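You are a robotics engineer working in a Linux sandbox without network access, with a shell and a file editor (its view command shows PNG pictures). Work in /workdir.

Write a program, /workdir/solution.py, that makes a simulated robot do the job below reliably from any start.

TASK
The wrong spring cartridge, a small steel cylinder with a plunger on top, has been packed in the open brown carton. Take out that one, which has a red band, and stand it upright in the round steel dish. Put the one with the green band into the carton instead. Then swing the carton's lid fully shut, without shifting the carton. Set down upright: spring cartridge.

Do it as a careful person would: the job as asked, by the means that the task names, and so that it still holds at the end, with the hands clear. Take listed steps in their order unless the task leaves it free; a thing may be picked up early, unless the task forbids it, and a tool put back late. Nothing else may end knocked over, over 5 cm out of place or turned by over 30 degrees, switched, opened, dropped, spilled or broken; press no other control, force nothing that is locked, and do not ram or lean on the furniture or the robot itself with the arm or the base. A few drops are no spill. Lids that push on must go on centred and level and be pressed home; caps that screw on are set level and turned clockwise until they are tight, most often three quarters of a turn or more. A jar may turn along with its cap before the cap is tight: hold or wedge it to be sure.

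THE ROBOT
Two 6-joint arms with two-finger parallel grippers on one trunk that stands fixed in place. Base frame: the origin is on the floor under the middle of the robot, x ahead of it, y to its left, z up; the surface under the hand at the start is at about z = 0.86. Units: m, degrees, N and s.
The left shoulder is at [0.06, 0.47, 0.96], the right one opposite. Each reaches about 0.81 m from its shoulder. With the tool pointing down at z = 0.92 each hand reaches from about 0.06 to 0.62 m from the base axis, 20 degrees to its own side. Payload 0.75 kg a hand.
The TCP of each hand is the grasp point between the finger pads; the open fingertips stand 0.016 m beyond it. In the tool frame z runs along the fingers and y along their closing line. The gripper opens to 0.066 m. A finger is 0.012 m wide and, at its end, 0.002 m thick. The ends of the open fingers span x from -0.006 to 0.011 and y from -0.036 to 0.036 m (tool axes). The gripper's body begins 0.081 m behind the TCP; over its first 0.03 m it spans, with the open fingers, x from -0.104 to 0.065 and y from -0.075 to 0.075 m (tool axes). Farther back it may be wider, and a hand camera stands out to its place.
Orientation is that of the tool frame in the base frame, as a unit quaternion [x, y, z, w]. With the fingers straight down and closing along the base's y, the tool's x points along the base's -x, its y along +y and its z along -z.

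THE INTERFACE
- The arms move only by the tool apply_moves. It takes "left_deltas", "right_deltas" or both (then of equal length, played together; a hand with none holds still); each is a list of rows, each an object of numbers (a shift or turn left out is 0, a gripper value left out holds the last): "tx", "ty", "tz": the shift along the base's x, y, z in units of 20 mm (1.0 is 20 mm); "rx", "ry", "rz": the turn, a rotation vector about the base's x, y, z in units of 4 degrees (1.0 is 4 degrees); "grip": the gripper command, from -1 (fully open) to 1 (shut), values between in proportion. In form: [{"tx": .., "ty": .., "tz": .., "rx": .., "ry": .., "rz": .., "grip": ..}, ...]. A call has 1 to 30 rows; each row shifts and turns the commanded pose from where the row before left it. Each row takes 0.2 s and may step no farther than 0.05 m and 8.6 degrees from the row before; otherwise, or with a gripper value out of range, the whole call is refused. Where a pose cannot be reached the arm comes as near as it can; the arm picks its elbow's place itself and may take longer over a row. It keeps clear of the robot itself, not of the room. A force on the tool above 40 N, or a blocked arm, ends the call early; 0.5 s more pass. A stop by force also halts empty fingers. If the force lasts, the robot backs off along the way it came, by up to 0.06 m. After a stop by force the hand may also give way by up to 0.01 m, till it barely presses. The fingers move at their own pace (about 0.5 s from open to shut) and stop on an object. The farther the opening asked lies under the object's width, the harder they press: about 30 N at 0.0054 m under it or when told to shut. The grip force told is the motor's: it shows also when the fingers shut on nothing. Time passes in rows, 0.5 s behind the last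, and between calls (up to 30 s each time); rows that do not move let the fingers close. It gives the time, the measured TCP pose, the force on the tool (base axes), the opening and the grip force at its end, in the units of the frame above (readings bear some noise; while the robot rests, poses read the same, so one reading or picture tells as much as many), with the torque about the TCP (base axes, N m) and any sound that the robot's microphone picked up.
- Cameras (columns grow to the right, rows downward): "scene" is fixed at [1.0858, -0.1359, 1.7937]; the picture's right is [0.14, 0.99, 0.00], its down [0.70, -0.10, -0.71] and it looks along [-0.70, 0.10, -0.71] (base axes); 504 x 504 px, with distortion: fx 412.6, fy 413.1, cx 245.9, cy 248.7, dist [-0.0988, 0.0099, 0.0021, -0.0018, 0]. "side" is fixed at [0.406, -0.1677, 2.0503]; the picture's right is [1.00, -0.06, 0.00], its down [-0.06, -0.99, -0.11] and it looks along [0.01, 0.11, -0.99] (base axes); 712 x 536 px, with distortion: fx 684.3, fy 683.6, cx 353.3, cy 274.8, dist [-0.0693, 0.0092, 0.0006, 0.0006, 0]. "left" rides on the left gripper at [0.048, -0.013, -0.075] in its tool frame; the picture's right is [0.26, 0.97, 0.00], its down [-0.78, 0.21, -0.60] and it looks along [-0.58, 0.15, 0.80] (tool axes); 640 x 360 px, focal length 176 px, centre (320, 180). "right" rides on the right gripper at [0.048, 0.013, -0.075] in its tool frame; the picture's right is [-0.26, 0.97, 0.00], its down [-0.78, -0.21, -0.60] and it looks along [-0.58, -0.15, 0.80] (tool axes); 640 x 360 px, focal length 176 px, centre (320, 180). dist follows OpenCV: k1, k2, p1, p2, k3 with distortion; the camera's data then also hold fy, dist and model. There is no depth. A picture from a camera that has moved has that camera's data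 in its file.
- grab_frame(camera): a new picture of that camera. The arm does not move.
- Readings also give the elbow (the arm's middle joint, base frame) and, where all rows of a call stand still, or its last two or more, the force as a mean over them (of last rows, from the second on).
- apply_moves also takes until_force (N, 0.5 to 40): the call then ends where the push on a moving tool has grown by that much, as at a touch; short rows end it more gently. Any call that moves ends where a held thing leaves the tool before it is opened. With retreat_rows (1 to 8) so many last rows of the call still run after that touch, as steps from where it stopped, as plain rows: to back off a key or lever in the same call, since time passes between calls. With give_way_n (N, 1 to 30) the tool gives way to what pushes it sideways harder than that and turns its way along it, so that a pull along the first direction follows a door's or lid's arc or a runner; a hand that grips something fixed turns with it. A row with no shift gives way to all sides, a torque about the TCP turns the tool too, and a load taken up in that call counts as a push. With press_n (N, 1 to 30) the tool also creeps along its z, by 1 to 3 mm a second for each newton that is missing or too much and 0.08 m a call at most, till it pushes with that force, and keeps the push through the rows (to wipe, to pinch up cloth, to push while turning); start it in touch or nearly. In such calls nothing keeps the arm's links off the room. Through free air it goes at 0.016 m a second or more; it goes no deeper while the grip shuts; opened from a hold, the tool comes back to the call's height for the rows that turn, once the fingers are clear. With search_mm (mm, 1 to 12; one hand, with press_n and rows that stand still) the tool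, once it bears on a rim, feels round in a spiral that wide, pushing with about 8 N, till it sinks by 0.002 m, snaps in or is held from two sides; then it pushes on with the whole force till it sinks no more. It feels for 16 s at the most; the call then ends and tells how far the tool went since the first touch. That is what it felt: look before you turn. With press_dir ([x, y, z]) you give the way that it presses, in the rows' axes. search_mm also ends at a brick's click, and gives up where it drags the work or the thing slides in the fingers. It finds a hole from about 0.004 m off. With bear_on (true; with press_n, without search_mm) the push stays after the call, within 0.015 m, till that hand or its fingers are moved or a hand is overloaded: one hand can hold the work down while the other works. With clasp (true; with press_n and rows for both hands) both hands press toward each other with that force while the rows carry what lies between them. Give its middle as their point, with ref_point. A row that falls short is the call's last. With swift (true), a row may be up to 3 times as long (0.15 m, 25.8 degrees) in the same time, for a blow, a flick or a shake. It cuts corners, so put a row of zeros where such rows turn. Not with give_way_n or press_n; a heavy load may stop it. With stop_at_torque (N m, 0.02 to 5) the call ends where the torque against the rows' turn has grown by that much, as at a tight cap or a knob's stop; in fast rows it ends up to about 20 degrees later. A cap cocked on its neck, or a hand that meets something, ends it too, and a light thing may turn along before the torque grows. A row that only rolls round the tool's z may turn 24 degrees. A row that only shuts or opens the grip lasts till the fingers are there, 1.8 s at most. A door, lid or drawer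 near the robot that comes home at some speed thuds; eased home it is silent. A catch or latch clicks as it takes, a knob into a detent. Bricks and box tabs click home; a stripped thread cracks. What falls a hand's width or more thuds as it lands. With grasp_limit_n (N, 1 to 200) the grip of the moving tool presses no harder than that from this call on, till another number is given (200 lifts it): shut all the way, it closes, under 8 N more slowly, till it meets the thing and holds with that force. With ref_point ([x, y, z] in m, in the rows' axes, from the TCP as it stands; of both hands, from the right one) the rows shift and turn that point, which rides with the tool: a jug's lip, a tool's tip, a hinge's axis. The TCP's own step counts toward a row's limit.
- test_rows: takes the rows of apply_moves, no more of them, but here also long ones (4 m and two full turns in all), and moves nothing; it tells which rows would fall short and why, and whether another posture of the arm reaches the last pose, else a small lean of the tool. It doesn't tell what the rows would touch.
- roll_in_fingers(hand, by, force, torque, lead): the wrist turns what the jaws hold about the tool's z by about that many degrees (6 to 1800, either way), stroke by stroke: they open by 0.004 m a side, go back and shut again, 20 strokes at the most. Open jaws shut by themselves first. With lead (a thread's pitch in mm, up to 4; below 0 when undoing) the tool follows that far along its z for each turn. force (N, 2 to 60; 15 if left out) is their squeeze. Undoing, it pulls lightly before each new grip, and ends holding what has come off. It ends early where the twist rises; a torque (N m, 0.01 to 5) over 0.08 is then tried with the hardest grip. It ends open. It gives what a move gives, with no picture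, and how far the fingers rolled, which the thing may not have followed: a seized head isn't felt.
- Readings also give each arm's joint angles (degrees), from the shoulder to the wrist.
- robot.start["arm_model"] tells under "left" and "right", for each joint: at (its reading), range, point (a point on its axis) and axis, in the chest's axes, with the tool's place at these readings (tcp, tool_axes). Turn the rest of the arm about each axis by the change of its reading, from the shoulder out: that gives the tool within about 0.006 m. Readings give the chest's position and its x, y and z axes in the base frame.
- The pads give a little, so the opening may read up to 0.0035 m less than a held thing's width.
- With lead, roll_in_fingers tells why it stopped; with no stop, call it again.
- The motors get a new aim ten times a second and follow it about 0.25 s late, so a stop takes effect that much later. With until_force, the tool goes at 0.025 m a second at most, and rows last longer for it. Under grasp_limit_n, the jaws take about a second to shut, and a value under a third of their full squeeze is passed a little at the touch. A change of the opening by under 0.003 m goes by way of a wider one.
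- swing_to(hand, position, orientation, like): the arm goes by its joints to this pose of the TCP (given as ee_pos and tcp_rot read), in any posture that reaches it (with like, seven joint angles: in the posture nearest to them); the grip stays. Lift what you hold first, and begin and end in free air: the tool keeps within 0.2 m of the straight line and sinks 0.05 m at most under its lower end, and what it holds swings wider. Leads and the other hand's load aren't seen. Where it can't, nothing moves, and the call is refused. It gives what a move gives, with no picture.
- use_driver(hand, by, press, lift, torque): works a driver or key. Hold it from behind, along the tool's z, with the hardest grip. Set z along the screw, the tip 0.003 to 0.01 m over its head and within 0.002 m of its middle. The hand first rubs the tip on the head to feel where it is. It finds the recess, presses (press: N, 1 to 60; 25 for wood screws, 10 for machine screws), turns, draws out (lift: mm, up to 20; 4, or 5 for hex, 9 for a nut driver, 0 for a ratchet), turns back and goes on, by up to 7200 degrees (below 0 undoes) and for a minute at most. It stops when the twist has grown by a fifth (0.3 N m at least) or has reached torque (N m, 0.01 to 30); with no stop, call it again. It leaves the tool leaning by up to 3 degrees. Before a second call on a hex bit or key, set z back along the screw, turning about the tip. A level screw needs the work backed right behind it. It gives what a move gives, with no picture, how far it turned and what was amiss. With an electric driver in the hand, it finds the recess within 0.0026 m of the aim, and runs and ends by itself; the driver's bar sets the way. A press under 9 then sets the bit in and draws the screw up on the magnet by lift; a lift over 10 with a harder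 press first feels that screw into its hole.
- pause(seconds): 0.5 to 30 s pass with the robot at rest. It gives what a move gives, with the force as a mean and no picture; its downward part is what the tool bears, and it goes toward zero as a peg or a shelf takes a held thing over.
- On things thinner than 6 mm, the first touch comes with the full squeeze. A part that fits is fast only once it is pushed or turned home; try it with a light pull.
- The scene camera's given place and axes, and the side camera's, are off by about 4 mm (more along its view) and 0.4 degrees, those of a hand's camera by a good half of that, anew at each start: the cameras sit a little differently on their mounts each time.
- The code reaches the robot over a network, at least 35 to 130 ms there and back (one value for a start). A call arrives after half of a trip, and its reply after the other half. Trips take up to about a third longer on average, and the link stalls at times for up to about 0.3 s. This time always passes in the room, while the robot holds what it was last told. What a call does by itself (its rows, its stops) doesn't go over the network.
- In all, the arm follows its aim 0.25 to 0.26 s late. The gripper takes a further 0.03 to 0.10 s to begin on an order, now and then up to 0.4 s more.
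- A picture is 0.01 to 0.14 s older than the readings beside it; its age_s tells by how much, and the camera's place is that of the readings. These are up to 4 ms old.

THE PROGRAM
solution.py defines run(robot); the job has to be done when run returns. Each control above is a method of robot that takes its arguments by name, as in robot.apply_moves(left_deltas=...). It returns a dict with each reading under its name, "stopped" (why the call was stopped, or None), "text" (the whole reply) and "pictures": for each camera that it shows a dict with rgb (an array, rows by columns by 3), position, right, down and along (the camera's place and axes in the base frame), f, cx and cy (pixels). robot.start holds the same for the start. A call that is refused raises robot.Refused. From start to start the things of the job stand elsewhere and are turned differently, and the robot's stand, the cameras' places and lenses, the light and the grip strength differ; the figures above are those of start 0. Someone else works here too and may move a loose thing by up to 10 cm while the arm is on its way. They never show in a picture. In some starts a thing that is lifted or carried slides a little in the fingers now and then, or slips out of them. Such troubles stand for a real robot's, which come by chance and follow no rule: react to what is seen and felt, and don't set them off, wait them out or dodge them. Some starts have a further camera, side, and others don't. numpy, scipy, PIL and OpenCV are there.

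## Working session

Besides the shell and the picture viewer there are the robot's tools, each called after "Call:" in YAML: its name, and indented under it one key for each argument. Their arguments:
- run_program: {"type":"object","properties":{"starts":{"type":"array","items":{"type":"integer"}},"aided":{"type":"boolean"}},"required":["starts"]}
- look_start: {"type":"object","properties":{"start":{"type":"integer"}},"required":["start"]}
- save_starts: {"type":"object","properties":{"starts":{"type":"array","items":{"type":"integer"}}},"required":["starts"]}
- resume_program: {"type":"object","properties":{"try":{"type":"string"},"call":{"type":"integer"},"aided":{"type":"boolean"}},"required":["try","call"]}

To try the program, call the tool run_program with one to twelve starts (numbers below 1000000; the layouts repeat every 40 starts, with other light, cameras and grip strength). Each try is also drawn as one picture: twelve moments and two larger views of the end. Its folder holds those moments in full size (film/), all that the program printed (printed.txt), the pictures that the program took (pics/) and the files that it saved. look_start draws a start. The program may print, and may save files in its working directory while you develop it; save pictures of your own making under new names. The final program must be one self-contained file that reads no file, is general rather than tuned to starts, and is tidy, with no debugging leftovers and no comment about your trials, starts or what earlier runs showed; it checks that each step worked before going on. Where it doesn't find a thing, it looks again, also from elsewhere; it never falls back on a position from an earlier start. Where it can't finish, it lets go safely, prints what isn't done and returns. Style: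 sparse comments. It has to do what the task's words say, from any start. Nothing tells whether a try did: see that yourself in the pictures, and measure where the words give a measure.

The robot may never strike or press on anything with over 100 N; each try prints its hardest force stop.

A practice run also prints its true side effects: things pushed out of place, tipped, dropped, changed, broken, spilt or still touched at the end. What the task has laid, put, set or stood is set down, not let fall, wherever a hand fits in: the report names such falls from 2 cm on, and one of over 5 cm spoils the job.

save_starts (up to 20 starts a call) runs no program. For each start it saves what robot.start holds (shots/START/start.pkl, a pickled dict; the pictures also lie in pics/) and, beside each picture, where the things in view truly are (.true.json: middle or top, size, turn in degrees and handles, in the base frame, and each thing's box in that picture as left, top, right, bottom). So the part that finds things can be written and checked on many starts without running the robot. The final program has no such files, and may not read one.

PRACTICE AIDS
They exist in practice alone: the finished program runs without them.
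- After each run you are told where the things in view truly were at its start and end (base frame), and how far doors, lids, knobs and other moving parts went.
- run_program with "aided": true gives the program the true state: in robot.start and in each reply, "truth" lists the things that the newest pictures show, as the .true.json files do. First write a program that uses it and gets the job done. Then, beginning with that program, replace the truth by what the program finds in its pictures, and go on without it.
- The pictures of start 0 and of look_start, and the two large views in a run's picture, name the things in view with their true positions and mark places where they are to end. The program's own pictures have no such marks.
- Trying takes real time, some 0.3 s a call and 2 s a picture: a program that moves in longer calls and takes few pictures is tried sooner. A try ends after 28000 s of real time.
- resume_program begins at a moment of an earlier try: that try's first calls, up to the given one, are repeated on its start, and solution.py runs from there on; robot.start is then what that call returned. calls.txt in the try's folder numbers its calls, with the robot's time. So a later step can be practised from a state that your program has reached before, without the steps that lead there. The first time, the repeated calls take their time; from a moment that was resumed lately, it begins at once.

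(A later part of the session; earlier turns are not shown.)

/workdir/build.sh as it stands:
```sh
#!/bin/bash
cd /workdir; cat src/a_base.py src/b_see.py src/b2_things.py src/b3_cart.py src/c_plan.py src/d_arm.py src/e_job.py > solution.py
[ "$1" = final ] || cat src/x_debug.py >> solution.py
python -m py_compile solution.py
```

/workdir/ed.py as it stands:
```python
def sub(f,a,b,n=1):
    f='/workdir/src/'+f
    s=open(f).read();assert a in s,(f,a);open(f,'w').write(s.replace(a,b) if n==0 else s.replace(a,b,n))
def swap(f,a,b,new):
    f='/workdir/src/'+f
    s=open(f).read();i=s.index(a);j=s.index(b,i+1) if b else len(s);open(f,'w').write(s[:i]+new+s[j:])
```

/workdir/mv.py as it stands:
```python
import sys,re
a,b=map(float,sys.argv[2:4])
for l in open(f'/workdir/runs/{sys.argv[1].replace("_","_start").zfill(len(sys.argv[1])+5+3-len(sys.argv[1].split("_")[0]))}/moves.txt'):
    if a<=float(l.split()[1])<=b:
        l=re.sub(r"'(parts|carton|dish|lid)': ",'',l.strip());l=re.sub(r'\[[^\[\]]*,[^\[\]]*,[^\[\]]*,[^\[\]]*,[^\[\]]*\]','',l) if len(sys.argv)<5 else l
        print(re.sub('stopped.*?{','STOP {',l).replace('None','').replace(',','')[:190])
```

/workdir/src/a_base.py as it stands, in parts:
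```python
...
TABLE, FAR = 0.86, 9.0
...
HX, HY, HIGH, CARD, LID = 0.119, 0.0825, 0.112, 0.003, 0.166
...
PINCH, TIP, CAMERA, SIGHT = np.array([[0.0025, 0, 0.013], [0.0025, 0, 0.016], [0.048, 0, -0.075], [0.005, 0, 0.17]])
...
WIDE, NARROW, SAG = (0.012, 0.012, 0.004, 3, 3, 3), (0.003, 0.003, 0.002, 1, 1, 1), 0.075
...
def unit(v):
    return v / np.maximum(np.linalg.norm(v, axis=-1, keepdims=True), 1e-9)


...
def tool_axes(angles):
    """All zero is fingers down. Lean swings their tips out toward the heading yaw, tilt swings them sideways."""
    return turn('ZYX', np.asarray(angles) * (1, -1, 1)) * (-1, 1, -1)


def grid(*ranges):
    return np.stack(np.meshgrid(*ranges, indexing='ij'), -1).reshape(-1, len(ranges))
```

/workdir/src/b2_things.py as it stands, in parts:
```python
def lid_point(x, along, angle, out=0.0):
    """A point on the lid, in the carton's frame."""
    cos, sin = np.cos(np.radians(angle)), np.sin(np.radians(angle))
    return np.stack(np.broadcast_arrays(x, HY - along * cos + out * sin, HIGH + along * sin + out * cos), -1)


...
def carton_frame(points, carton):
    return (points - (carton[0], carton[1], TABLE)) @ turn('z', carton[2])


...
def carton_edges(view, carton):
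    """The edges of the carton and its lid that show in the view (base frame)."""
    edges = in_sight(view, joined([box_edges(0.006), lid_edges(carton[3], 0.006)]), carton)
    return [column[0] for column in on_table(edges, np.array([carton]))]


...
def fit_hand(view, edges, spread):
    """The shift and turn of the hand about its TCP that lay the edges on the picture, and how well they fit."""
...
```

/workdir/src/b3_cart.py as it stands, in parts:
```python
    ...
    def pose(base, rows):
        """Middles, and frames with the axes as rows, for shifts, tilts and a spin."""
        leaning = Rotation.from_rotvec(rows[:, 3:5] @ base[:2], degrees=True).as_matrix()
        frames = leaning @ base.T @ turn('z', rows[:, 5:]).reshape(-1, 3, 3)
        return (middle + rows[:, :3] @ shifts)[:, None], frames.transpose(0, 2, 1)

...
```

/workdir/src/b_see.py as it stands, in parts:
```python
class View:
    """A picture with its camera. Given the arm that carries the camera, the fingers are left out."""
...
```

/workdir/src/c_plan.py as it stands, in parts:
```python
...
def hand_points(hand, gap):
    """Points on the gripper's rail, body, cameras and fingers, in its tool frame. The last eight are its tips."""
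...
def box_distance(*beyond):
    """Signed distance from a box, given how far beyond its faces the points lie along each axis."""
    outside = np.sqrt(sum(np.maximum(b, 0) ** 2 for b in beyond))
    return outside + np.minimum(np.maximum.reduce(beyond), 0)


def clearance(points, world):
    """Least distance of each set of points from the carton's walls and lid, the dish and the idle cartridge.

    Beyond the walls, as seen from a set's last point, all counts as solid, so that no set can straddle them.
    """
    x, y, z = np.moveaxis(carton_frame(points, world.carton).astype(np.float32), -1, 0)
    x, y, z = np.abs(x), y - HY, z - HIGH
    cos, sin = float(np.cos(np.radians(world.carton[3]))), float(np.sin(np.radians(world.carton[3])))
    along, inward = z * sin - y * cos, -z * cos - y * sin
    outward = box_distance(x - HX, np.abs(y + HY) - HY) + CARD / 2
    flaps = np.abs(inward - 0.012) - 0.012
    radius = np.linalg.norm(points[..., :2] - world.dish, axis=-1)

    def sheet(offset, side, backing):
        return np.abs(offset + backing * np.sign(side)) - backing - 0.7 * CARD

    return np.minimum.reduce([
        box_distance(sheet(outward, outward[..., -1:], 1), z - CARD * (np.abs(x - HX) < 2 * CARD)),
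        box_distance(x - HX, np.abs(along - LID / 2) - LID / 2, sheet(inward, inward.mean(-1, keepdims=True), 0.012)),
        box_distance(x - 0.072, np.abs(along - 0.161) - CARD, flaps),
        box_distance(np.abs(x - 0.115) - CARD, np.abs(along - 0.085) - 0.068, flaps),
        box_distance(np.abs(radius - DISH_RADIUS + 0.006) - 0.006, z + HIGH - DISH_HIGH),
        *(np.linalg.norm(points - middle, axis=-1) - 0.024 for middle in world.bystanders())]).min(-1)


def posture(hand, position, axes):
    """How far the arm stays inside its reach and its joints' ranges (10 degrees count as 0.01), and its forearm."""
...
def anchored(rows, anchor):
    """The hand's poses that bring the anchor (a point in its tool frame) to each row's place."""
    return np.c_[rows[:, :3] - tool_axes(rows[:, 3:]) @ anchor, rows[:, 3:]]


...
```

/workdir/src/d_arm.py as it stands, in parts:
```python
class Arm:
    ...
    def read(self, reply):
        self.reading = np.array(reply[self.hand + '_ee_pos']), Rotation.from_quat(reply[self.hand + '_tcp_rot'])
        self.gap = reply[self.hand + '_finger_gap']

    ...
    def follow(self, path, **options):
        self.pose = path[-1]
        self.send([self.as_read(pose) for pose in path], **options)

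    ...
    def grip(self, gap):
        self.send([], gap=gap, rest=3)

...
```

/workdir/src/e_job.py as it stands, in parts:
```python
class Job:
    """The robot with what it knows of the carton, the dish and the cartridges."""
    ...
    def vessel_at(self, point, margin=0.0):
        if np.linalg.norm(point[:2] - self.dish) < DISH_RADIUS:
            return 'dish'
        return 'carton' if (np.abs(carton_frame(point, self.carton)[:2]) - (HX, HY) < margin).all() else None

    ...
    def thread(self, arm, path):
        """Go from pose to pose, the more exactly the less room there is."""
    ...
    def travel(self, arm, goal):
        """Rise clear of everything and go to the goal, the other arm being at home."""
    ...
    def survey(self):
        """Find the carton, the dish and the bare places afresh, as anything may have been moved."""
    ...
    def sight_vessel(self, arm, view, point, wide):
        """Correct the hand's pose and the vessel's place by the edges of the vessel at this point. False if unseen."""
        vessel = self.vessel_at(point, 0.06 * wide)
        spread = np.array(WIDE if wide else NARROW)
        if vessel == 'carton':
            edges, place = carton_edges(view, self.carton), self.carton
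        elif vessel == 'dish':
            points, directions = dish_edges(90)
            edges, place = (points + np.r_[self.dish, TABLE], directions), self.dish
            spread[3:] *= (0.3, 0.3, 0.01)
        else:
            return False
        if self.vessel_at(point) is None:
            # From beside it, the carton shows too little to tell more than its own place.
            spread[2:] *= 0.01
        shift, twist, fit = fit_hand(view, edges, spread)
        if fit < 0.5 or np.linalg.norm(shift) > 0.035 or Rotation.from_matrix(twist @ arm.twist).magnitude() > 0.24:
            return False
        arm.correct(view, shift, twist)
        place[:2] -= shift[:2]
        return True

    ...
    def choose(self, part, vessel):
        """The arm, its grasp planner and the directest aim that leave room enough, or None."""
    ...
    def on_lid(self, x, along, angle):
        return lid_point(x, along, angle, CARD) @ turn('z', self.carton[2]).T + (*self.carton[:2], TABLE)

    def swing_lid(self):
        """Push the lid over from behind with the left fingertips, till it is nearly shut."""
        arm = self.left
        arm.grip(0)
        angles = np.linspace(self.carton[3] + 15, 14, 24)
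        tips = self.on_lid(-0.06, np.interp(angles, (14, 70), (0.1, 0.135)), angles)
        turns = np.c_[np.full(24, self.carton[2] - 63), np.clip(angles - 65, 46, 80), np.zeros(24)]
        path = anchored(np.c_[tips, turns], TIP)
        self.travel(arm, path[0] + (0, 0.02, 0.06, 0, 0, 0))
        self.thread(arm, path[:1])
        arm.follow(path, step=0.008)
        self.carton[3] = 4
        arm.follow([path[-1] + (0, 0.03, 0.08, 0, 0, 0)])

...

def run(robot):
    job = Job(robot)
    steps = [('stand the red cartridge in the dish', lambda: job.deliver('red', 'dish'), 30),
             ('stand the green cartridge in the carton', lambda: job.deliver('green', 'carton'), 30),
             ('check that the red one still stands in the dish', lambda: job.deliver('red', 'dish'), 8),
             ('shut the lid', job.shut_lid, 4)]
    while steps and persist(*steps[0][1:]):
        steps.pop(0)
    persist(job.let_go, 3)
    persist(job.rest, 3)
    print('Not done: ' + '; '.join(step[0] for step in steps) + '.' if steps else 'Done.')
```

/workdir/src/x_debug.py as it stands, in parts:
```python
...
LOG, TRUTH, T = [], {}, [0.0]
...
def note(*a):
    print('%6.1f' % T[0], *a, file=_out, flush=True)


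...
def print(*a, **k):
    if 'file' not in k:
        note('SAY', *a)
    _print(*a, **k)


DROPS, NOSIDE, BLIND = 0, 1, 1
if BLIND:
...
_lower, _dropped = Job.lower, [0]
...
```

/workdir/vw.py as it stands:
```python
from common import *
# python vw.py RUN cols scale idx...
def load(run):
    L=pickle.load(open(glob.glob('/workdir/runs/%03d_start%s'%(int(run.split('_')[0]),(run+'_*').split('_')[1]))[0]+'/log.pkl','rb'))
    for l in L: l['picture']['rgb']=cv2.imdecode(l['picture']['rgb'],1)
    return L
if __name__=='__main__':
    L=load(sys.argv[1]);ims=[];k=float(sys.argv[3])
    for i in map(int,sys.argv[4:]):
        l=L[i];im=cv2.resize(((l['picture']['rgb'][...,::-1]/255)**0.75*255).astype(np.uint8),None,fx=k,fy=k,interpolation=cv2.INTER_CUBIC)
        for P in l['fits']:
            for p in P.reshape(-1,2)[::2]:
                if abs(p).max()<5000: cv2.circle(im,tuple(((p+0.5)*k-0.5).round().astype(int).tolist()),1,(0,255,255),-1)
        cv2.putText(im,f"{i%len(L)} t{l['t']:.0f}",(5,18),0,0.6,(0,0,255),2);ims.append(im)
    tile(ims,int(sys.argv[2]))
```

View /workdir/v/a.png

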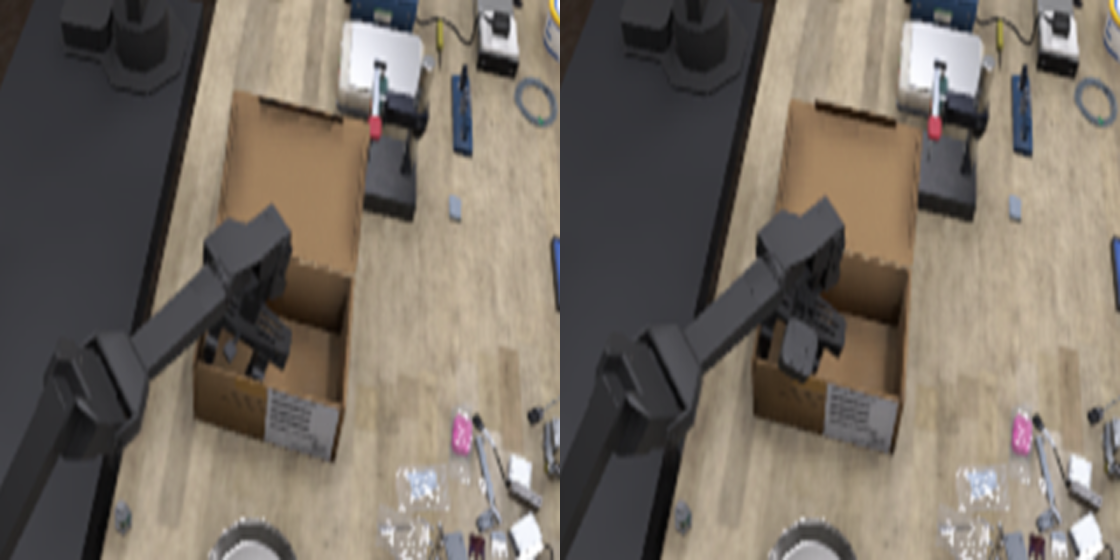

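```bash
cd /workdir && cat > t_ls.py <<'E'
from common import *
import ast
n=0;big=[]
for f in sorted(glob.glob('runs/*/moves.txt')):
    L=[ast.literal_eval(l[l.index('{'):]) for l in open(f) if "'lid'" in l and "'carton'" in l]
    if not L: continue
    n+=1;m=max(t['lid'] for t in L);d=max(np.hypot(*(np.array(t['carton'][:2])-L[0]['carton'][:2])) for t in L)
    if m>114 or d>8: big.append(f"{f.split('/')[1].replace('_start','_')}:{m:.0f}/{d:.0f}")
print(n,big)
arm=SimpleNamespace(hand='left',shift=np.zeros(3),twist=np.eye(3),load=None)
for c in ((0.45,-0.05),(0.5,-0.1),(0.45,0.05),(0.5,0.05),(0.45,-0.1)):
    o=[]
    for a in (125,140,155,170,185):
        tip=lid_point(-0.06,0.135,a,CARD)+(*c,TABLE)
        p=anchored(np.r_[tip,-63,np.clip(a-65,46,80),0][None],TIP)
        o.append(int(1000*posture('left',p[:,:3],tool_axes(p[:,3:]))[0][0]))
    print(c,o)
E
python t_ls.py;  python br.py 38_22 1005 1030 | cut -c1-150 | head -12; python mv.py 38_22 1012 1030 j | cut -c1-110
```

```text
87 ['011_0:150/160', '013_10:112/161', '013_3:175/81', '014_10:120/12', '020_45:112/40', '026_89:175/612', '030_121:119/21', '038_22:175/109']
(0.45, -0.05) [12, -32, -47, -51, -55]
(0.5, -0.1) [13, -32, -48, -52, -57]
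(0.45, 0.05) [17, -17, -27, -29, -33]
(0.5, 0.05) [16, -16, -25, -28, -31]
(0.45, -0.1) [8, -41, -57, -60, -65]
1006.0 #137 call 647 right {[([460, -308, 887], 0), ([483, -115, 876], 0)], [457, -309], [481, -114, 7.0], 175.0}
1006.0    at [ 380 -345 1036] want [ 384 -341 1036][22 32  0] dz 3 E [ 2.4  1.1 -2.3] gap 0.0461
1006.0    hand [-1  4 -3] [ 0.3 -0.8 -0. ] 0.78
1006.0    spots []
1006.0    cart [ 465 -308  885] moved [ 2  2 -5] axis [ 1.  1. 57.] fit 0.48 red 0.13
1006.0    cart [ 470 -306  879] moved [-23   4 -11] axis [ 3.  1. 57.] fit 0.47 red 0.13
1006.0    cart [ 469 -307  881] moved [-11 -24  -9] axis [ 2.  2. 57.] fit 0.48 red 0.13
1006.0    cart [ 439 -268  885] moved [-12   8  -5] axis [ 49.  25. -15.] fit 0.22 red 0.0
1006.0    cart [ 436 -279  903] moved [ 9 16 13] axis [ 55.  12. -10.] fit 0.23 red 0.0
1006.0    cart [ 459 -310  893] moved [32 15  3] axis [-3. -1. 57.] fit 0.43 red 0.12
1006.0    cart [ 459 -355  897] moved [  9 -11   7] axis [ 54.  12. -12.] fit 0.2 red 0.0
1006.0    cart [ 497 -361  892] moved [ 17 -23   2] axis [ 41.  38. -10.] fit 0.21 red 0.0
648 1012.5 right 8 [ 296 -470 1155] 0.0461 0.1 [-7.7 0.7 -10.3] [1.5 -20.3 0.0 92.4 -2.0 108.1 -1.4]  {[([460 
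650 1015.2 left 3 [ 301  468 1155] 0.0 23.1 [-1.8 1.4 -0.8] [0.4 -19.2 0.0 91.4 -0.1 108.4 0.3]  {[([460 -308 
651 1018.1 left 15 [ 364  207 1048] 0.0 24.1 [1.5 2.0 6.0] [39.3 -20.5 0.0 133.7 31.5 6.1 -33.9]  {[([460 -308
652 1019.0 left 5 [ 364  202 1048] 0.0 23.3 [1.0 1.7 4.1] [39.4 -19.9 0.0 133.9 49.6 5.3 -51.8]  {[([460 -308 
653 1019.8 left 4 [ 365  201 1048] 0.0 23.8 [1.8 1.5 3.4] [39.4 -19.5 0.0 134.1 61.8 4.9 -64.0]  {[([460 -308 
654 1020.8 left 4 [ 366  199 1047] 0.0 23.8 [0.8 0.2 2.7] [39.4 -19.1 0.0 134.1 73.5 4.7 -75.9]  {[([460 -308 
655 1021.9 left 1 [ 366  200 1046] 0.0 23.9 [2.9 1.8 1.9] [39.4 -19.0 0.0 134.3 74.3 4.4 -76.3]  {[([460 -308 
656 1022.9 left 8 [ 367  197 1046] 0.0 23.7 [2.8 2.1 1.0] [39.6 -18.5 0.0 134.3 89.2 4.1 -91.5]  {[([460 -308 
657 1023.7 left 1 [ 367  197 1046] 0.0 23.8 [1.2 1.1 1.2] [39.6 -18.5 0.0 134.3 90.0 4.1 -92.0]  {[([460 -308 
658 1024.6 left 8 [ 369  196 1044] 0.0 23.7 [-1.9 -1.2 1.6] [39.5 -17.9 0.0 134.4 100.7 4.6 -103.1]  {[([460 -
659 1025.4 left 1 [ 369  196 1043] 0.0 23.4 [-2.0 -1.7 2.4] [39.5 -17.8 0.0 134.4 101.2 4.7 -103.4]  {[([460 -
660 1027.6 left 8 [ 381  132 1006] 0.0 24.1 [-8.4 9.5 4.6] [39.8 1.1 0.0 134.9 153.9 37.9 -161.6]  {[([460 -30
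661 1029.4 left 6 [386 112 953] 0.0 23.6 [-7.8 11.3 9.6] [42.3 13.2 0.0 133.6 162.2 48.2 -170.5]  {[([466 -321
```

```bash
cd /workdir && cat > t_wide.py <<'E'
from common import *
CS=((0.45,-0.05),(0.5,-0.1),(0.45,0.05),(0.5,0.05),(0.45,-0.1),(0.48,-0.12))
P=hand_points('left',0)
def ev(a,rows):
    # rows: x, along, yaw, lean, tilt
    m=[];
    for c in CS:
        tip=lid_point(rows[:,0],rows[:,1],a,CARD)+(*c,TABLE)
        p=anchored(np.c_[tip,rows[:,2:]],TIP);ax=tool_axes(p[:,3:])
        m.append(posture('left',p[:,:3],ax)[0])
    cloud=P[:-16]@ax.transpose(0,2,1)+p[:,None,:3]
    w=SimpleNamespace(carton=np.array([*c,0,a]),dish=np.array([9,9]),bystanders=lambda:[])
    x,y,z=np.moveaxis(carton_frame(cloud,w.carton),-1,0);y=y-HY;z=z-HIGH;co,s=np.cos(np.radians(a)),np.sin(np.radians(a))
    along,inward=z*s-y*co,-z*co-y*s
    lid=box_distance(np.abs(x)-HX,np.abs(along-LID/2)-LID/2,np.abs(inward-0.03)-0.033).min(1)
    box=box_distance(np.abs(x)-HX,np.abs(y+HY)-HY,z).min(1)
    return np.min(m,0),lid,np.minimum(box,cloud[...,2].min(1)-TABLE)
if __name__=='__main__':
  for a in (125,135,150,165,180,190):
    rows=grid((-0.06,-0.08,-0.095),(0.135,),np.arange(-100,31,8),np.arange(30,100,5),(0,))
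    m,l,b=ev(a,rows)
    for x in(-0.06,-0.08,-0.095):
        s=np.minimum(np.minimum(2*m,l+0.005),b)-9*(rows[:,0]!=x);i=np.argmax(s)
        print(a,x,rows[i,2:4],int(1000*m[i]),int(1000*l[i]),int(1000*b[i]),end=' | ')
    print()
E
python t_wide.py
```

```text
125 -0.06 [-92.  65.] 8 3 156 | 125 -0.08 [-92.  65.] 7 3 156 | 125 -0.095 [-92.  65.] 7 3 156 | 
135 -0.06 [-92.  65.] 7 2 160 | 135 -0.08 [-92.  65.] 6 2 160 | 135 -0.095 [-92.  65.] 5 2 160 | 
150 -0.06 [-92.  65.] 4 0 162 | 150 -0.08 [-92.  65.] 3 0 162 | 150 -0.095 [-92.  65.] 2 0 162 | 
165 -0.06 [-92.  65.] 0 -4 129 | 165 -0.08 [-92.  65.] 0 -4 129 | 165 -0.095 [-92.  60.] 6 -7 140 | 
180 -0.06 [-100.   70.] -2 -11 84 | 180 -0.08 [-100.   70.] -3 -11 84 | 180 -0.095 [28. 75.] -1 -8 34 | 
190 -0.06 [-100.   70.] -4 -16 61 | 190 -0.08 [-100.   70.] -5 -16 61 | 190 -0.095 [28. 75.] -2 -8 30 | 
```

```bash
cd /workdir && cat > t_wide2.py <<'E'
from t_wide import *
for yw,lw in ((92,60),(92,55),(100,60),(85,55)):
  o=[]
  for a in (115,125,130,135,140,150,165,180,190):
    r=np.array([[-0.06,np.interp(a,(125,150),(0.135,0.15)),-np.interp(a,(125,145),(63,yw)),np.interp(a,(111,125,145),(46,60,lw)),0]])
    m,l,b=ev(a,r);r[0,1]+=0.063;m2=ev(a,r)[0]
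    o.append(f'{a}:{1000*m[0]:.0f}/{1000*m2[0]:.0f},{1000*l[0]:.0f}')
  print(yw,lw,*o)
E
python t_wide2.py
```

```text
92 60 115:24/34,0 125:9/19,-1 130:14/18,2 135:14/17,6 140:13/17,10 150:12/15,14 165:9/12,8 180:5/8,1 190:2/4,-5
92 55 115:24/34,0 125:9/19,-1 130:16/20,2 135:17/20,6 140:19/21,9 150:19/21,12 165:16/18,6 180:12/14,-2 190:9/10,-8
100 60 115:24/34,0 125:9/19,-1 130:14/18,3 135:14/17,7 140:14/17,10 150:14/16,12 165:12/15,6 180:9/12,-1 190:7/10,-7
85 55 115:24/34,0 125:9/19,-1 130:16/20,2 135:17/20,5 140:18/21,8 150:19/21,11 165:15/17,5 180:9/11,-3 190:5/5,-8
```

```bash
cd /workdir && python - <<'E'
from ed import *
swap('e_job.py',"        tips = self.on_lid(-0.06","        self.thread(arm, path[:1])",'''        # A lid that lies far back is lifted near its edge, with the hand square to it.
        along, yaw, lean = (np.interp(angles, (14, 70, 111, 125, 145), values) for values in
                            ((0.1, 0.135, 0.135, 0.135, 0.15), (63, 63, 63, 63, 92), (46, 46, 46, 60, 55)))
        path = anchored(np.c_[self.on_lid(-0.06, along, angles), self.carton[2] - yaw, lean, 0 * lean], TIP)
        outward = unit(self.on_lid(0, LID, self.carton[3]) - self.on_lid(0, 0, self.carton[3]))
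        self.travel(arm, path[0] + np.r_[0.063 * outward, 0, 0, 0])
''')
sub('c_plan.py','''    return np.minimum.reduce([
        box_distance(sheet(outward''','''    lid = box_distance(x - HX, np.abs(along - LID / 2) - LID / 2, sheet(inward, inward.mean(-1, keepdims=True), 0.012))
    return np.minimum.reduce([
        box_distance(sheet(outward''')
sub('c_plan.py','''        box_distance(x - HX, np.abs(along - LID / 2) - LID / 2, sheet(inward, inward.mean(-1, keepdims=True), 0.012)),
''','''        # A slight push near the hinge swings the lid far, so it is given a wider berth.
        np.minimum(lid, 1.4 * lid - 0.008),
''')
E
cat > t_tw.py <<'E'
from vw import *
import re
E=[];H=[]
for f in glob.glob('runs/03*/trace.txt')+glob.glob('runs/02[7-9]*/trace.txt'):
    for l in open(f):
        m=re.search(r' E \[(.*?)\]',l)
        if m: E.append(np.linalg.norm(np.array(m[1].split(),float)))
print(len(E),np.percentile(E,[50,90,99,99.7]),np.mean(np.array(E)>9.7))
L=load('38_22')
for i in (11,16):
    l=L[i];a=l['arm'];a.mount=np.zeros(3)
    v=View(l['picture'],a);c=np.r_[np.array(l['truth']['carton'][:2])/1000,0,110]
    e=carton_edges(v,c)
    for sp in (WIDE,(0.012,0.012,0.004,1.5,1.5,1.5),(0.012,0.012,0.004,.5,.5,.5)):
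        s,t,f=fit_hand(v,e,sp);print(i,(s*1000).round(),Rotation.from_matrix(t).as_rotvec(degrees=True),round(f,3))
E
python t_tw.py; python vw.py 38_22 2 1.3 11 16
```

```text
1074 [3.52 6.43 8.34 9.84] 0.0037243947858473
11 [14.  5. 16.] [-1.55  2.6  -0.29] 0.691
11 [ 9.  2. 16.] [-0.25 -0.47 -0.21] 0.598
11 [10.  4. 15.] [-0.97  0.67 -0.05] 0.631
16 [29.  5. 11.] [3.17 3.85 1.52] 0.662
16 [24.  5.  9.] [3.01 2.59 1.95] 0.659
16 [22. 12. 14.] [1.32 1.37 2.01] 0.561
```

View /workdir/v/a.png

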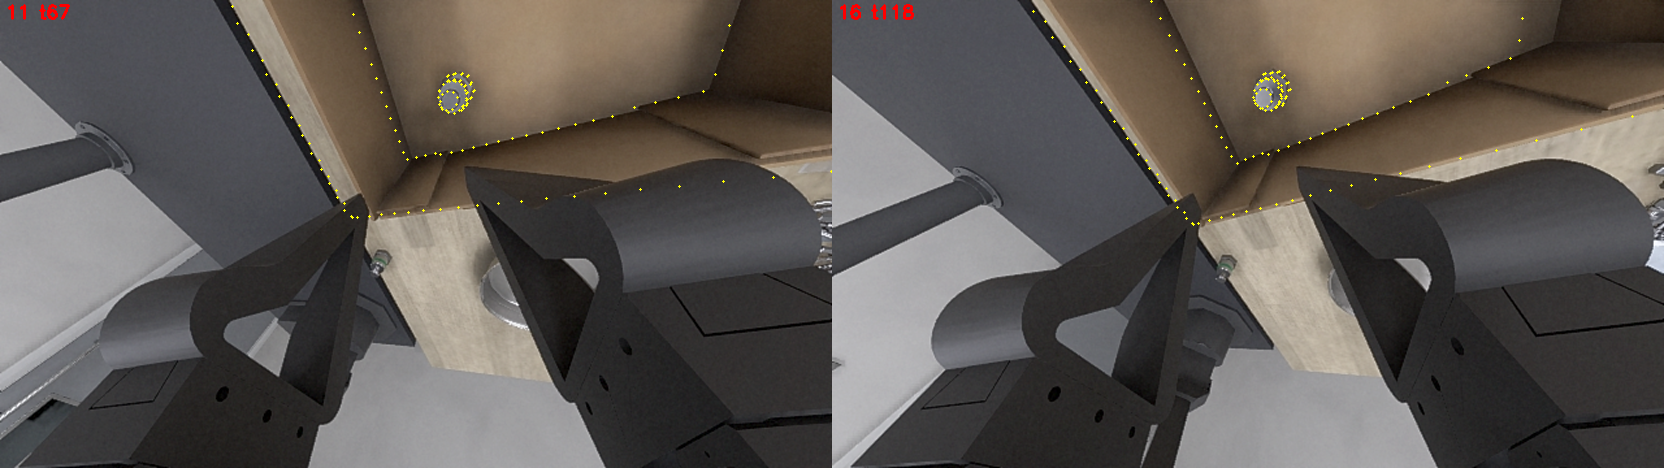

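```bash
cd /workdir && cat > t_tw.py <<'E'
from common import *
H=[]
for f in glob.glob('runs/03*/trace.txt')+glob.glob('runs/02[4-9]*/trace.txt'):
    for l in open(f):
        m=re.search(r' hand \[(.*?)\] \[(.*?)\] (.*)',l)
        if m and float(m[3])>=0.5: H.append((np.linalg.norm(np.array(m[1].split(),float)),np.linalg.norm(np.array(m[2].split(),float)),float(m[3]),f.split('/')[1].replace('start',''),l[:6].strip()))
print(len(H),np.percentile([h[0] for h in H],[50,90,99]))
print(' '.join('%s@%s:%.0f/%.0f/%.2f'%(h[3],h[4],*h[:3]) for h in sorted(H) if h[0]>24))
E
python t_tw.py
```

```text
982 [ 5.2  13.96 20.67]
026_85@366.4:24/4/0.62 030_104@250.7:24/5/0.52 026_85@378.8:24/1/0.76 026_45@41.1:26/3/0.69 038_22@118.5:33/5/0.66 038_22@67.3:33/8/0.70
```

```bash
cd /workdir && python - <<'E'
from ed import *
sub('e_job.py','np.linalg.norm(shift) > 0.035','np.linalg.norm(shift) > 0.028')
sub('x_debug.py','DROPS, NOSIDE, BLIND = 0, 1, 1','DROPS, NOSIDE, BLIND, WIDELID = 0, 0, 0, 1')
sub('x_debug.py','''def run(robot):
    spy''','''def _deliver(self, *a):
    if _dropped[0]: return True
    _dropped[0] = 1
    self.survey()
    arm = self.right
    arm.grip(0)
    goal = np.random.default_rng(int(1e6 * abs(self.dish[0]))).uniform(135, 185)
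    a = np.linspace(85, goal, 12)
    path = anchored(np.c_[self.on_lid(-0.05, 0.055, a), np.full(12, 65), np.interp(a, (110, 170), (45, 30)), 0 * a], TIP)
    self.travel(arm, path[0] + (0, -0.02, 0.03, 0, 0, 0))
    arm.follow(path, step=0.006)
    arm.follow([path[-1] + (0, -0.03, 0.06, 0, 0, 0)])
    self.carton[3] = goal
    note('SAY opened', TRUTH['lid'])
    return True


if WIDELID: Job.deliver = _deliver


def run(robot):
    spy''')
E
./build.sh
```

```text
(no output)
```

Call:
run_program:
  starts: [22,1,26,19]
  aided: true

```text
start 22: the program ran to its end; ended at 86 s after 43 calls; force stops 0; side effects: gauge lever was changed; picture: runs/039_start22/film.png
truly, at the start (base frame, m): spring cartridge middle [0.45, -0.049, 0.876], turned -90.0 degrees; dish top [0.457, -0.309, 0.874], turned -108.0 degrees; spring cartridge middle [0.24, -0.264, 0.873], turned -44.0 degrees; parts carton middle [0.45, -0.05, 0.916], turned 0.0 degrees; carton lid middle [0.45, 0.061, 1.054], turned to 110.1 degrees (shut 0.0, open 175.0); cartridge plunger middle [0.24, -0.264, 0.892], slid to -0.0 (shut 0.0, open 0.009); tare key middle [0.52, 0.446, 0.888], slid to -0.0 (shut 0.0, open 0.002); sample key middle [0.52, 0.42, 0.888], slid to -0.0 (shut 0.0, open 0.002); steel parts dish middle [0.457, -0.309, 0.881], turned -108.0 degrees; gauge spindle middle [0.589, 0.285, 0.998], slid to -0.0 (shut 0.0, open 0.03); tester power switch middle [0.528, 0.62, 0.895], turned to -35.0 degrees (shut -35.0, open 35.0); lifting lever middle [0.579, 0.221, 1.044], turned to 0.0 degrees (shut 0.0, open 30.0); counting scale middle [0.61, 0.47, 0.886], turned -90.0 degrees; carton tuck flap middle [0.45, 0.077, 1.128], turned to -4.0 degrees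 (shut -4.0, open 35.0); bagged timing belt middle [0.62, -0.43, 0.865], turned 16.0 degrees; height gauge middle [0.615, 0.285, 0.967], turned -90.0 degrees
truly, at the end (base frame, m): dish top [0.457, -0.309, 0.874], turned -108.0 degrees; spring cartridge middle [0.24, -0.264, 0.873], turned -44.0 degrees; parts carton middle [0.447, -0.051, 0.916], turned -2.0 degrees; carton lid middle [0.447, -0.052, 0.972], turned to -0.0 degrees (shut 0.0, open 175.0); cartridge plunger middle [0.24, -0.264, 0.892], slid to -0.0 (shut 0.0, open 0.009); tare key middle [0.52, 0.446, 0.888], slid to -0.0 (shut 0.0, open 0.002); sample key middle [0.52, 0.42, 0.888], slid to -0.0 (shut 0.0, open 0.002); steel parts dish middle [0.457, -0.309, 0.881], turned -108.0 degrees; gauge spindle middle [0.589, 0.285, 1.024], slid to 0.0262 (shut 0.0, open 0.03); tester power switch middle [0.528, 0.62, 0.895], turned to -35.0 degrees (shut -35.0, open 35.0); lifting lever middle [0.579, 0.223, 1.034], turned to 30.0 degrees (shut 0.0, open 30.0); counting scale middle [0.61, 0.47, 0.886], turned -90.0 degrees; bagged timing belt middle [0.62, -0.43, 0.865], turned 16.0 degrees; bagged timing belt middle [0.616, -0.358, 0.867], turned -11.0 degrees; height gauge middle [0.615, 0.285, 0.967], turned -90.0 degrees; bagged timing belt middle [0.627, -0.558, 0.865], turned 6.0 degrees
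truly, parts that move: carton lid turns from 0 (shut) to 175 (open) degrees: 110.1 at the start, -0 to 163.7 on the way, -0 at the end; cartridge plunger slides from 0 (shut) to 9 (open) mm: -0 at the start, -0 to -0 on the way, -0 at the end; tare key slides from 0 (shut) to 2 (open) mm: -0 at the start, -0 to -0 on the way, -0 at the end; sample key slides from 0 (shut) to 2 (open) mm: -0 at the start, -0 to -0 on the way, -0 at the end; gauge spindle slides from 0 (shut) to 30 (open) mm: -0 at the start, -0 to 26.2 on the way, 26.2 at the end; tester power switch turns from -35 (shut) to 35 (open) degrees: -35 at the start, -35 to -35 on the way, -35 at the end; lifting lever turns from 0 (shut) to 30 (open) degrees: 0 at the start, 0 to 30 on the way, 30 at the end; carton tuck flap turns from -4 (shut) to 35 (open) degrees: -4 at the start, -4 to 1 on the way, -0.6 at the end
Done.

start 1: the program ran to its end; ended at 90 s after 55 calls; force stops 0; side effects: none; picture: runs/039_start1/film.png
truly, at the start (base frame, m): spring cartridge middle [0.45, 0.051, 0.876], turned -90.0 degrees; dish top [0.47, -0.15, 0.874], turned -90.0 degrees; spring cartridge middle [0.24, -0.209, 0.873], turned 157.0 degrees; parts carton middle [0.45, 0.05, 0.916], turned 0.0 degrees; carton lid middle [0.45, 0.161, 1.054], turned to 110.1 degrees (shut 0.0, open 175.0); carton tuck flap middle [0.45, 0.177, 1.128], turned to -4.0 degrees (shut -4.0, open 35.0); lifting lever middle [0.579, 0.321, 1.044], turned to 0.0 degrees (shut 0.0, open 30.0); gauge zero key middle [0.579, 0.385, 0.985], slid to -0.0 (shut 0.0, open 0.002); gauge spindle middle [0.589, 0.385, 0.998], slid to -0.0 (shut 0.0, open 0.03); cartridge plunger middle [0.24, -0.209, 0.892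], slid to -0.0 (shut 0.0, open 0.009); height gauge middle [0.615, 0.385, 0.967], turned -90.0 degrees; counting scale middle [0.61, 0.57, 0.886], turned -90.0 degrees; tester power switch middle [0.528, 0.72, 0.895], turned to -35.0 degrees (shut -35.0, open 35.0); bagged timing belt middle [0.627, -0.458, 0.865], turned 6.0 degrees
truly, at the end (base frame, m): dish top [0.47, -0.15, 0.874], turned -90.0 degrees; spring cartridge middle [0.24, -0.209, 0.873], turned 157.0 degrees; parts carton middle [0.45, 0.051, 0.916], turned 0.0 degrees; carton lid middle [0.45, 0.05, 0.972], turned to -0.0 degrees (shut 0.0, open 175.0); lifting lever middle [0.579, 0.321, 1.043], turned to 2.0 degrees (shut 0.0, open 30.0); gauge zero key middle [0.579, 0.385, 0.985], slid to -0.0 (shut 0.0, open 0.002); gauge spindle middle [0.589, 0.385, 0.998], slid to -0.0 (shut 0.0, open 0.03); cartridge plunger middle [0.24, -0.209, 0.892], slid to -0.0 (shut 0.0, open 0.009); height gauge middle [0.615, 0.385, 0.967], turned -90.0 degrees; counting scale middle [0.61, 0.57, 0.886], turned -90.0 degrees; tester power switch middle [0.528, 0.72, 0.895], turned to -35.0 degrees (shut -35.0, open 35.0); bagged timing belt middle [0.627, -0.458, 0.865], turned 6.0 degrees
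truly, parts that move: carton lid turns from 0 (shut) to 175 (open) degrees: 110.1 at the start, -0 to 152.2 on the way, -0 at the end; carton tuck flap turns from -4 (shut) to 35 (open) degrees: -4 at the start, -4 to 0.7 on the way, -0.6 at the end; lifting lever turns from 0 (shut) to 30 (open) degrees: 0 at the start, 0 to 2 on the way, 2 at the end; gauge zero key slides from 0 (shut) to 2 (open) mm: -0 at the start, -0 to -0 on the way, -0 at the end; gauge spindle slides from 0 (shut) to 30 (open) mm: -0 at the start, -0 to -0 on the way, -0 at the end; cartridge plunger slides from 0 (shut) to 9 (open) mm: -0 at the start, -0 to -0 on the way, -0 at the end; tester power switch turns from -35 (shut) to 35 (open) degrees: -35 at the start, -35 to -35 on the way, -35 at the end; bagged guide strips top turns from 0 (shut) to 70 (open) degrees: 0 at the start, 0 to 0 on the way, 0 at the end
Done.

start 26: the program ran to its end; ended at 79 s after 40 calls; force stops 0; side effects: none; picture: runs/039_start26/film.png
truly, at the start (base frame, m): spring cartridge middle [0.5, -0.099, 0.876], turned -90.0 degrees; dish top [0.506, -0.372, 0.874], turned -95.0 degrees; spring cartridge middle [0.39, -0.331, 0.873], turned 79.0 degrees; parts carton middle [0.5, -0.1, 0.916], turned 0.0 degrees; carton lid middle [0.5, 0.011, 1.054], turned to 110.1 degrees (shut 0.0, open 175.0); cartridge plunger middle [0.39, -0.331, 0.892], slid to -0.0 (shut 0.0, open 0.009); steel parts dish middle [0.506, -0.372, 0.881], turned -95.0 degrees; tare key middle [0.57, 0.396, 0.888], slid to -0.0 (shut 0.0, open 0.002); tester power switch middle [0.578, 0.57, 0.895], turned to -35.0 degrees (shut -35.0, open 35.0); sample key middle [0.57, 0.37, 0.888], slid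 to -0.0 (shut 0.0, open 0.002); gauge spindle middle [0.639, 0.235, 0.998], slid to -0.0 (shut 0.0, open 0.03)
truly, at the end (base frame, m): dish top [0.506, -0.372, 0.874], turned -95.0 degrees; spring cartridge middle [0.39, -0.331, 0.873], turned 79.0 degrees; parts carton middle [0.499, -0.098, 0.916], turned -1.0 degrees; carton lid middle [0.499, -0.099, 0.972], turned to -0.0 degrees (shut 0.0, open 175.0); cartridge plunger middle [0.39, -0.331, 0.892], slid to -0.0 (shut 0.0, open 0.009); steel parts dish middle [0.506, -0.372, 0.881], turned -95.0 degrees; tare key middle [0.57, 0.396, 0.888], slid to -0.0 (shut 0.0, open 0.002); tester power switch middle [0.578, 0.57, 0.895], turned to -35.0 degrees (shut -35.0, open 35.0); sample key middle [0.57, 0.37, 0.888], slid to -0.0 (shut 0.0, open 0.002); gauge spindle middle [0.639, 0.235, 0.998], slid to 0.0003 (shut 0.0, open 0.03)
truly, parts that move: carton lid turns from 0 (shut) to 175 (open) degrees: 110.1 at the start, -0 to 152.6 on the way, -0 at the end; cartridge plunger slides from 0 (shut) to 9 (open) mm: -0 at the start, -0 to -0 on the way, -0 at the end; tare key slides from 0 (shut) to 2 (open) mm: -0 at the start, -0 to -0 on the way, -0 at the end; tester power switch turns from -35 (shut) to 35 (open) degrees: -35 at the start, -35 to -35 on the way, -35 at the end; sample key slides from 0 (shut) to 2 (open) mm: -0 at the start, -0 to -0 on the way, -0 at the end; gauge spindle slides from 0 (shut) to 30 (open) mm: -0 at the start, -0 to 0.3 on the way, 0.3 at the end; carton tuck flap turns from -4 (shut) to 35 (open) degrees: -4 at the start, -4 to 0.2 on the way, 0.2 at the end; lifting lever turns from 0 (shut) to 30 (open) degrees: 0 at the start, 0 to 2.8 on the way, 2.8 at the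 end
Done.

start 19: the program ran to its end; ended at 87 s after 53 calls; force stops 0; side effects: none; picture: runs/039_start19/film.png
truly, at the start (base frame, m): spring cartridge middle [0.5, 0.001, 0.876], turned -90.0 degrees; dish top [0.488, -0.234, 0.874], turned -87.0 degrees; spring cartridge middle [0.323, -0.14, 0.873], turned 88.0 degrees; parts carton middle [0.5, 0.0, 0.916], turned 0.0 degrees; carton lid middle [0.5, 0.111, 1.054], turned to 110.1 degrees (shut 0.0, open 175.0); gauge zero key middle [0.629, 0.335, 0.985], slid to -0.0 (shut 0.0, open 0.002); carton tuck flap middle [0.5, 0.127, 1.128], turned to -4.0 degrees (shut -4.0, open 35.0); gauge spindle middle [0.639, 0.335, 0.998], slid to -0.0 (shut 0.0, open 0.03); lifting lever middle [0.629, 0.271, 1.044], turned to 0.0 degrees (shut 0.0, open 30.0); steel parts dish middle [0.488, -0.234, 0.881], turned -87.0 degrees; cartridge plunger middle [0.323, -0.14, 0.892], slid to -0.0 (shut 0.0, open 0.009); tester power switch middle [0.578, 0.67, 0.895], turned to -35.0 degrees (shut -35.0, open 35.0)
truly, at the end (base frame, m): dish top [0.488, -0.234, 0.874], turned -87.0 degrees; spring cartridge middle [0.323, -0.14, 0.873], turned 88.0 degrees; parts carton middle [0.5, 0.0, 0.916], turned 0.0 degrees; carton lid middle [0.5, -0.001, 0.972], turned to -0.0 degrees (shut 0.0, open 175.0); gauge zero key middle [0.629, 0.335, 0.985], slid to -0.0 (shut 0.0, open 0.002); gauge spindle middle [0.639, 0.335, 1.001], slid to 0.003 (shut 0.0, open 0.03); lifting lever middle [0.629, 0.271, 1.042], turned to 6.0 degrees (shut 0.0, open 30.0); steel parts dish middle [0.488, -0.234, 0.881], turned -87.0 degrees; cartridge plunger middle [0.323, -0.14, 0.892], slid to -0.0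 (shut 0.0, open 0.009); tester power switch middle [0.578, 0.67, 0.895], turned to -35.0 degrees (shut -35.0, open 35.0)
truly, parts that move: carton lid turns from 0 (shut) to 175 (open) degrees: 110.1 at the start, -0 to 153.8 on the way, -0 at the end; gauge zero key slides from 0 (shut) to 2 (open) mm: -0 at the start, -0 to -0 on the way, -0 at the end; carton tuck flap turns from -4 (shut) to 35 (open) degrees: -4 at the start, -4 to 0.8 on the way, -0.6 at the end; gauge spindle slides from 0 (shut) to 30 (open) mm: -0 at the start, -0 to 3 on the way, 3 at the end; lifting lever turns from 0 (shut) to 30 (open) degrees: 0 at the start, 0 to 6 on the way, 6 at the end; cartridge plunger slides from 0 (shut) to 9 (open) mm: -0 at the start, -0 to -0 on the way, -0 at the end; tester power switch turns from -35 (shut) to 35 (open) degrees: -35 at the start, -35 to -35 on the way, -35 at the end; bagged guide strips top turns from 0 (shut) to 70 (open) degrees: 0 at the start, 0 to 0 on the way, 0 at the end
Done.
```

```bash
cd /workdir && cat > t_corner.py <<'E'
import sys,glob,numpy as np
from types import SimpleNamespace as N
out=[]
for d in ('old/src_v31','src'):
    g={};exec(''.join(open(f).read() for f in sorted(glob.glob(d+'/[a-e]*.py'))),g);out.append(g)
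def lid_d(g,arm,pose,c):
    cloud=g['hand_points'](arm.hand,0.046)@g['tool_axes'](pose[3:]).T+pose[:3]
    x,y,z=g['carton_frame'](cloud,c).T;y=y-0.0825;z=z-0.112;co,s=np.cos(np.radians(c[3])),np.sin(np.radians(c[3]))
    al,inw=z*s-y*co,-z*co-y*s
    return inw[(al>-0.005)&(abs(x)<0.12)].min()
for c in ((0.448,-0.05),(0.5,0.05)):
  for off in ((0,0),(-.08,-.06),(-.08,.055),(.08,-.055),(.08,.055),(0,-.06),(0,.06)):
    o=[]
    for g in out:
        j=object.__new__(g['Job']);j.carton=np.array([*c,0,110.]);j.dish=np.array([.457,c[1]-.26]);j.parts={};j.shunned=[];j.colour='red';j.last_aim=None
        j.bare=[np.array([x,c[1]+y,.86]) for x,y in((.3,-.15),(.28,0),(.33,-.4))]
        j.right,j.left=[N(hand=h,shift=np.zeros(3),twist=np.eye(3),load=None,strained=False,pose=np.zeros(6)) for h in('right','left')]
        part=N(middle=np.array([c[0]+off[0],c[1]+off[1],.879]),axis=g['UP'],upright=True)
        r=j.choose(part,'dish')
        if r is None: o.append('none');continue
        s,p=r[1]()
        o.append(f"{r[0].hand[0]} {r[2]} h{r[1].args[2]} {1000*s:.0f} {p[3:].round()} lid {1000*lid_d(g,r[0],p,j.carton):.0f}")
    print(c,off,' || '.join(o))
E
python t_corner.py; sed -i 's/DROPS, NOSIDE, BLIND, WIDELID = 0, 0, 0, 1/DROPS, NOSIDE, BLIND, WIDELID = 0, 1, 0, 0/' src/x_debug.py; ./build.sh; cp -r src old/src_v32
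```

```text
(0.448, -0.05) (0, 0) r dish h0.0 14 [-58.   4.  10.] lid 35 || r dish h0.0 14 [-57.   4.   9.] lid 34
(0.448, -0.05) (-0.08, -0.06) r dish h0.0 -6 [-85.  14. -20.] lid 84 || r dish h0.0 -6 [-85.  14. -20.] lid 84
(0.448, -0.05) (-0.08, 0.055) r stand h0.0 -1 [125.  48.  -0.] lid 45 || r stand h0.0 -1 [125.  48.  -0.] lid 45
(0.448, -0.05) (0.08, -0.055) r stand h0.0 -5 [141. -49.  -0.] lid 7 || r dish h0.0 -5 [-97.  14.  27.] lid 79
(0.448, -0.05) (0.08, 0.055) r stand h0.0 -3 [ 67.  43. -12.] lid 25 || r stand h0.0 -3 [ 67.  43. -12.] lid 25
(0.448, -0.05) (0, -0.06) r dish h0.0 8 [-91.  20.   3.] lid 75 || r dish h0.0 8 [-91.  20.   3.] lid 75
(0.448, -0.05) (0, 0.06) r dish h0.0 5 [90. 32.  0.] lid 14 || r dish h0.0 4 [90. 36.  0.] lid 24
(0.5, 0.05) (0, 0) l stand h0.0 1 [ 45.  19. -17.] lid 14 || l stand h0.0 0 [-45.  19.  17.] lid 15
(0.5, 0.05) (-0.08, -0.06) none || none
(0.5, 0.05) (-0.08, 0.055) l stand h0.017 -22 [-180.    0.  -21.] lid 6 || none
(0.5, 0.05) (0.08, -0.055) none || none
(0.5, 0.05) (0.08, 0.055) l stand h0.0 -27 [-123.  -51.   20.] lid 24 || l stand h0.0 -27 [-123.  -51.   20.] lid 24
(0.5, 0.05) (0, -0.06) l stand h0.0 -9 [-94.  15.  21.] lid 83 || l stand h0.0 -9 [-94.  15.  21.] lid 83
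(0.5, 0.05) (0, 0.06) r stand h0.0 1 [81. 48. -2.] lid 50 || r stand h0.0 1 [81. 48. -2.] lid 50
```

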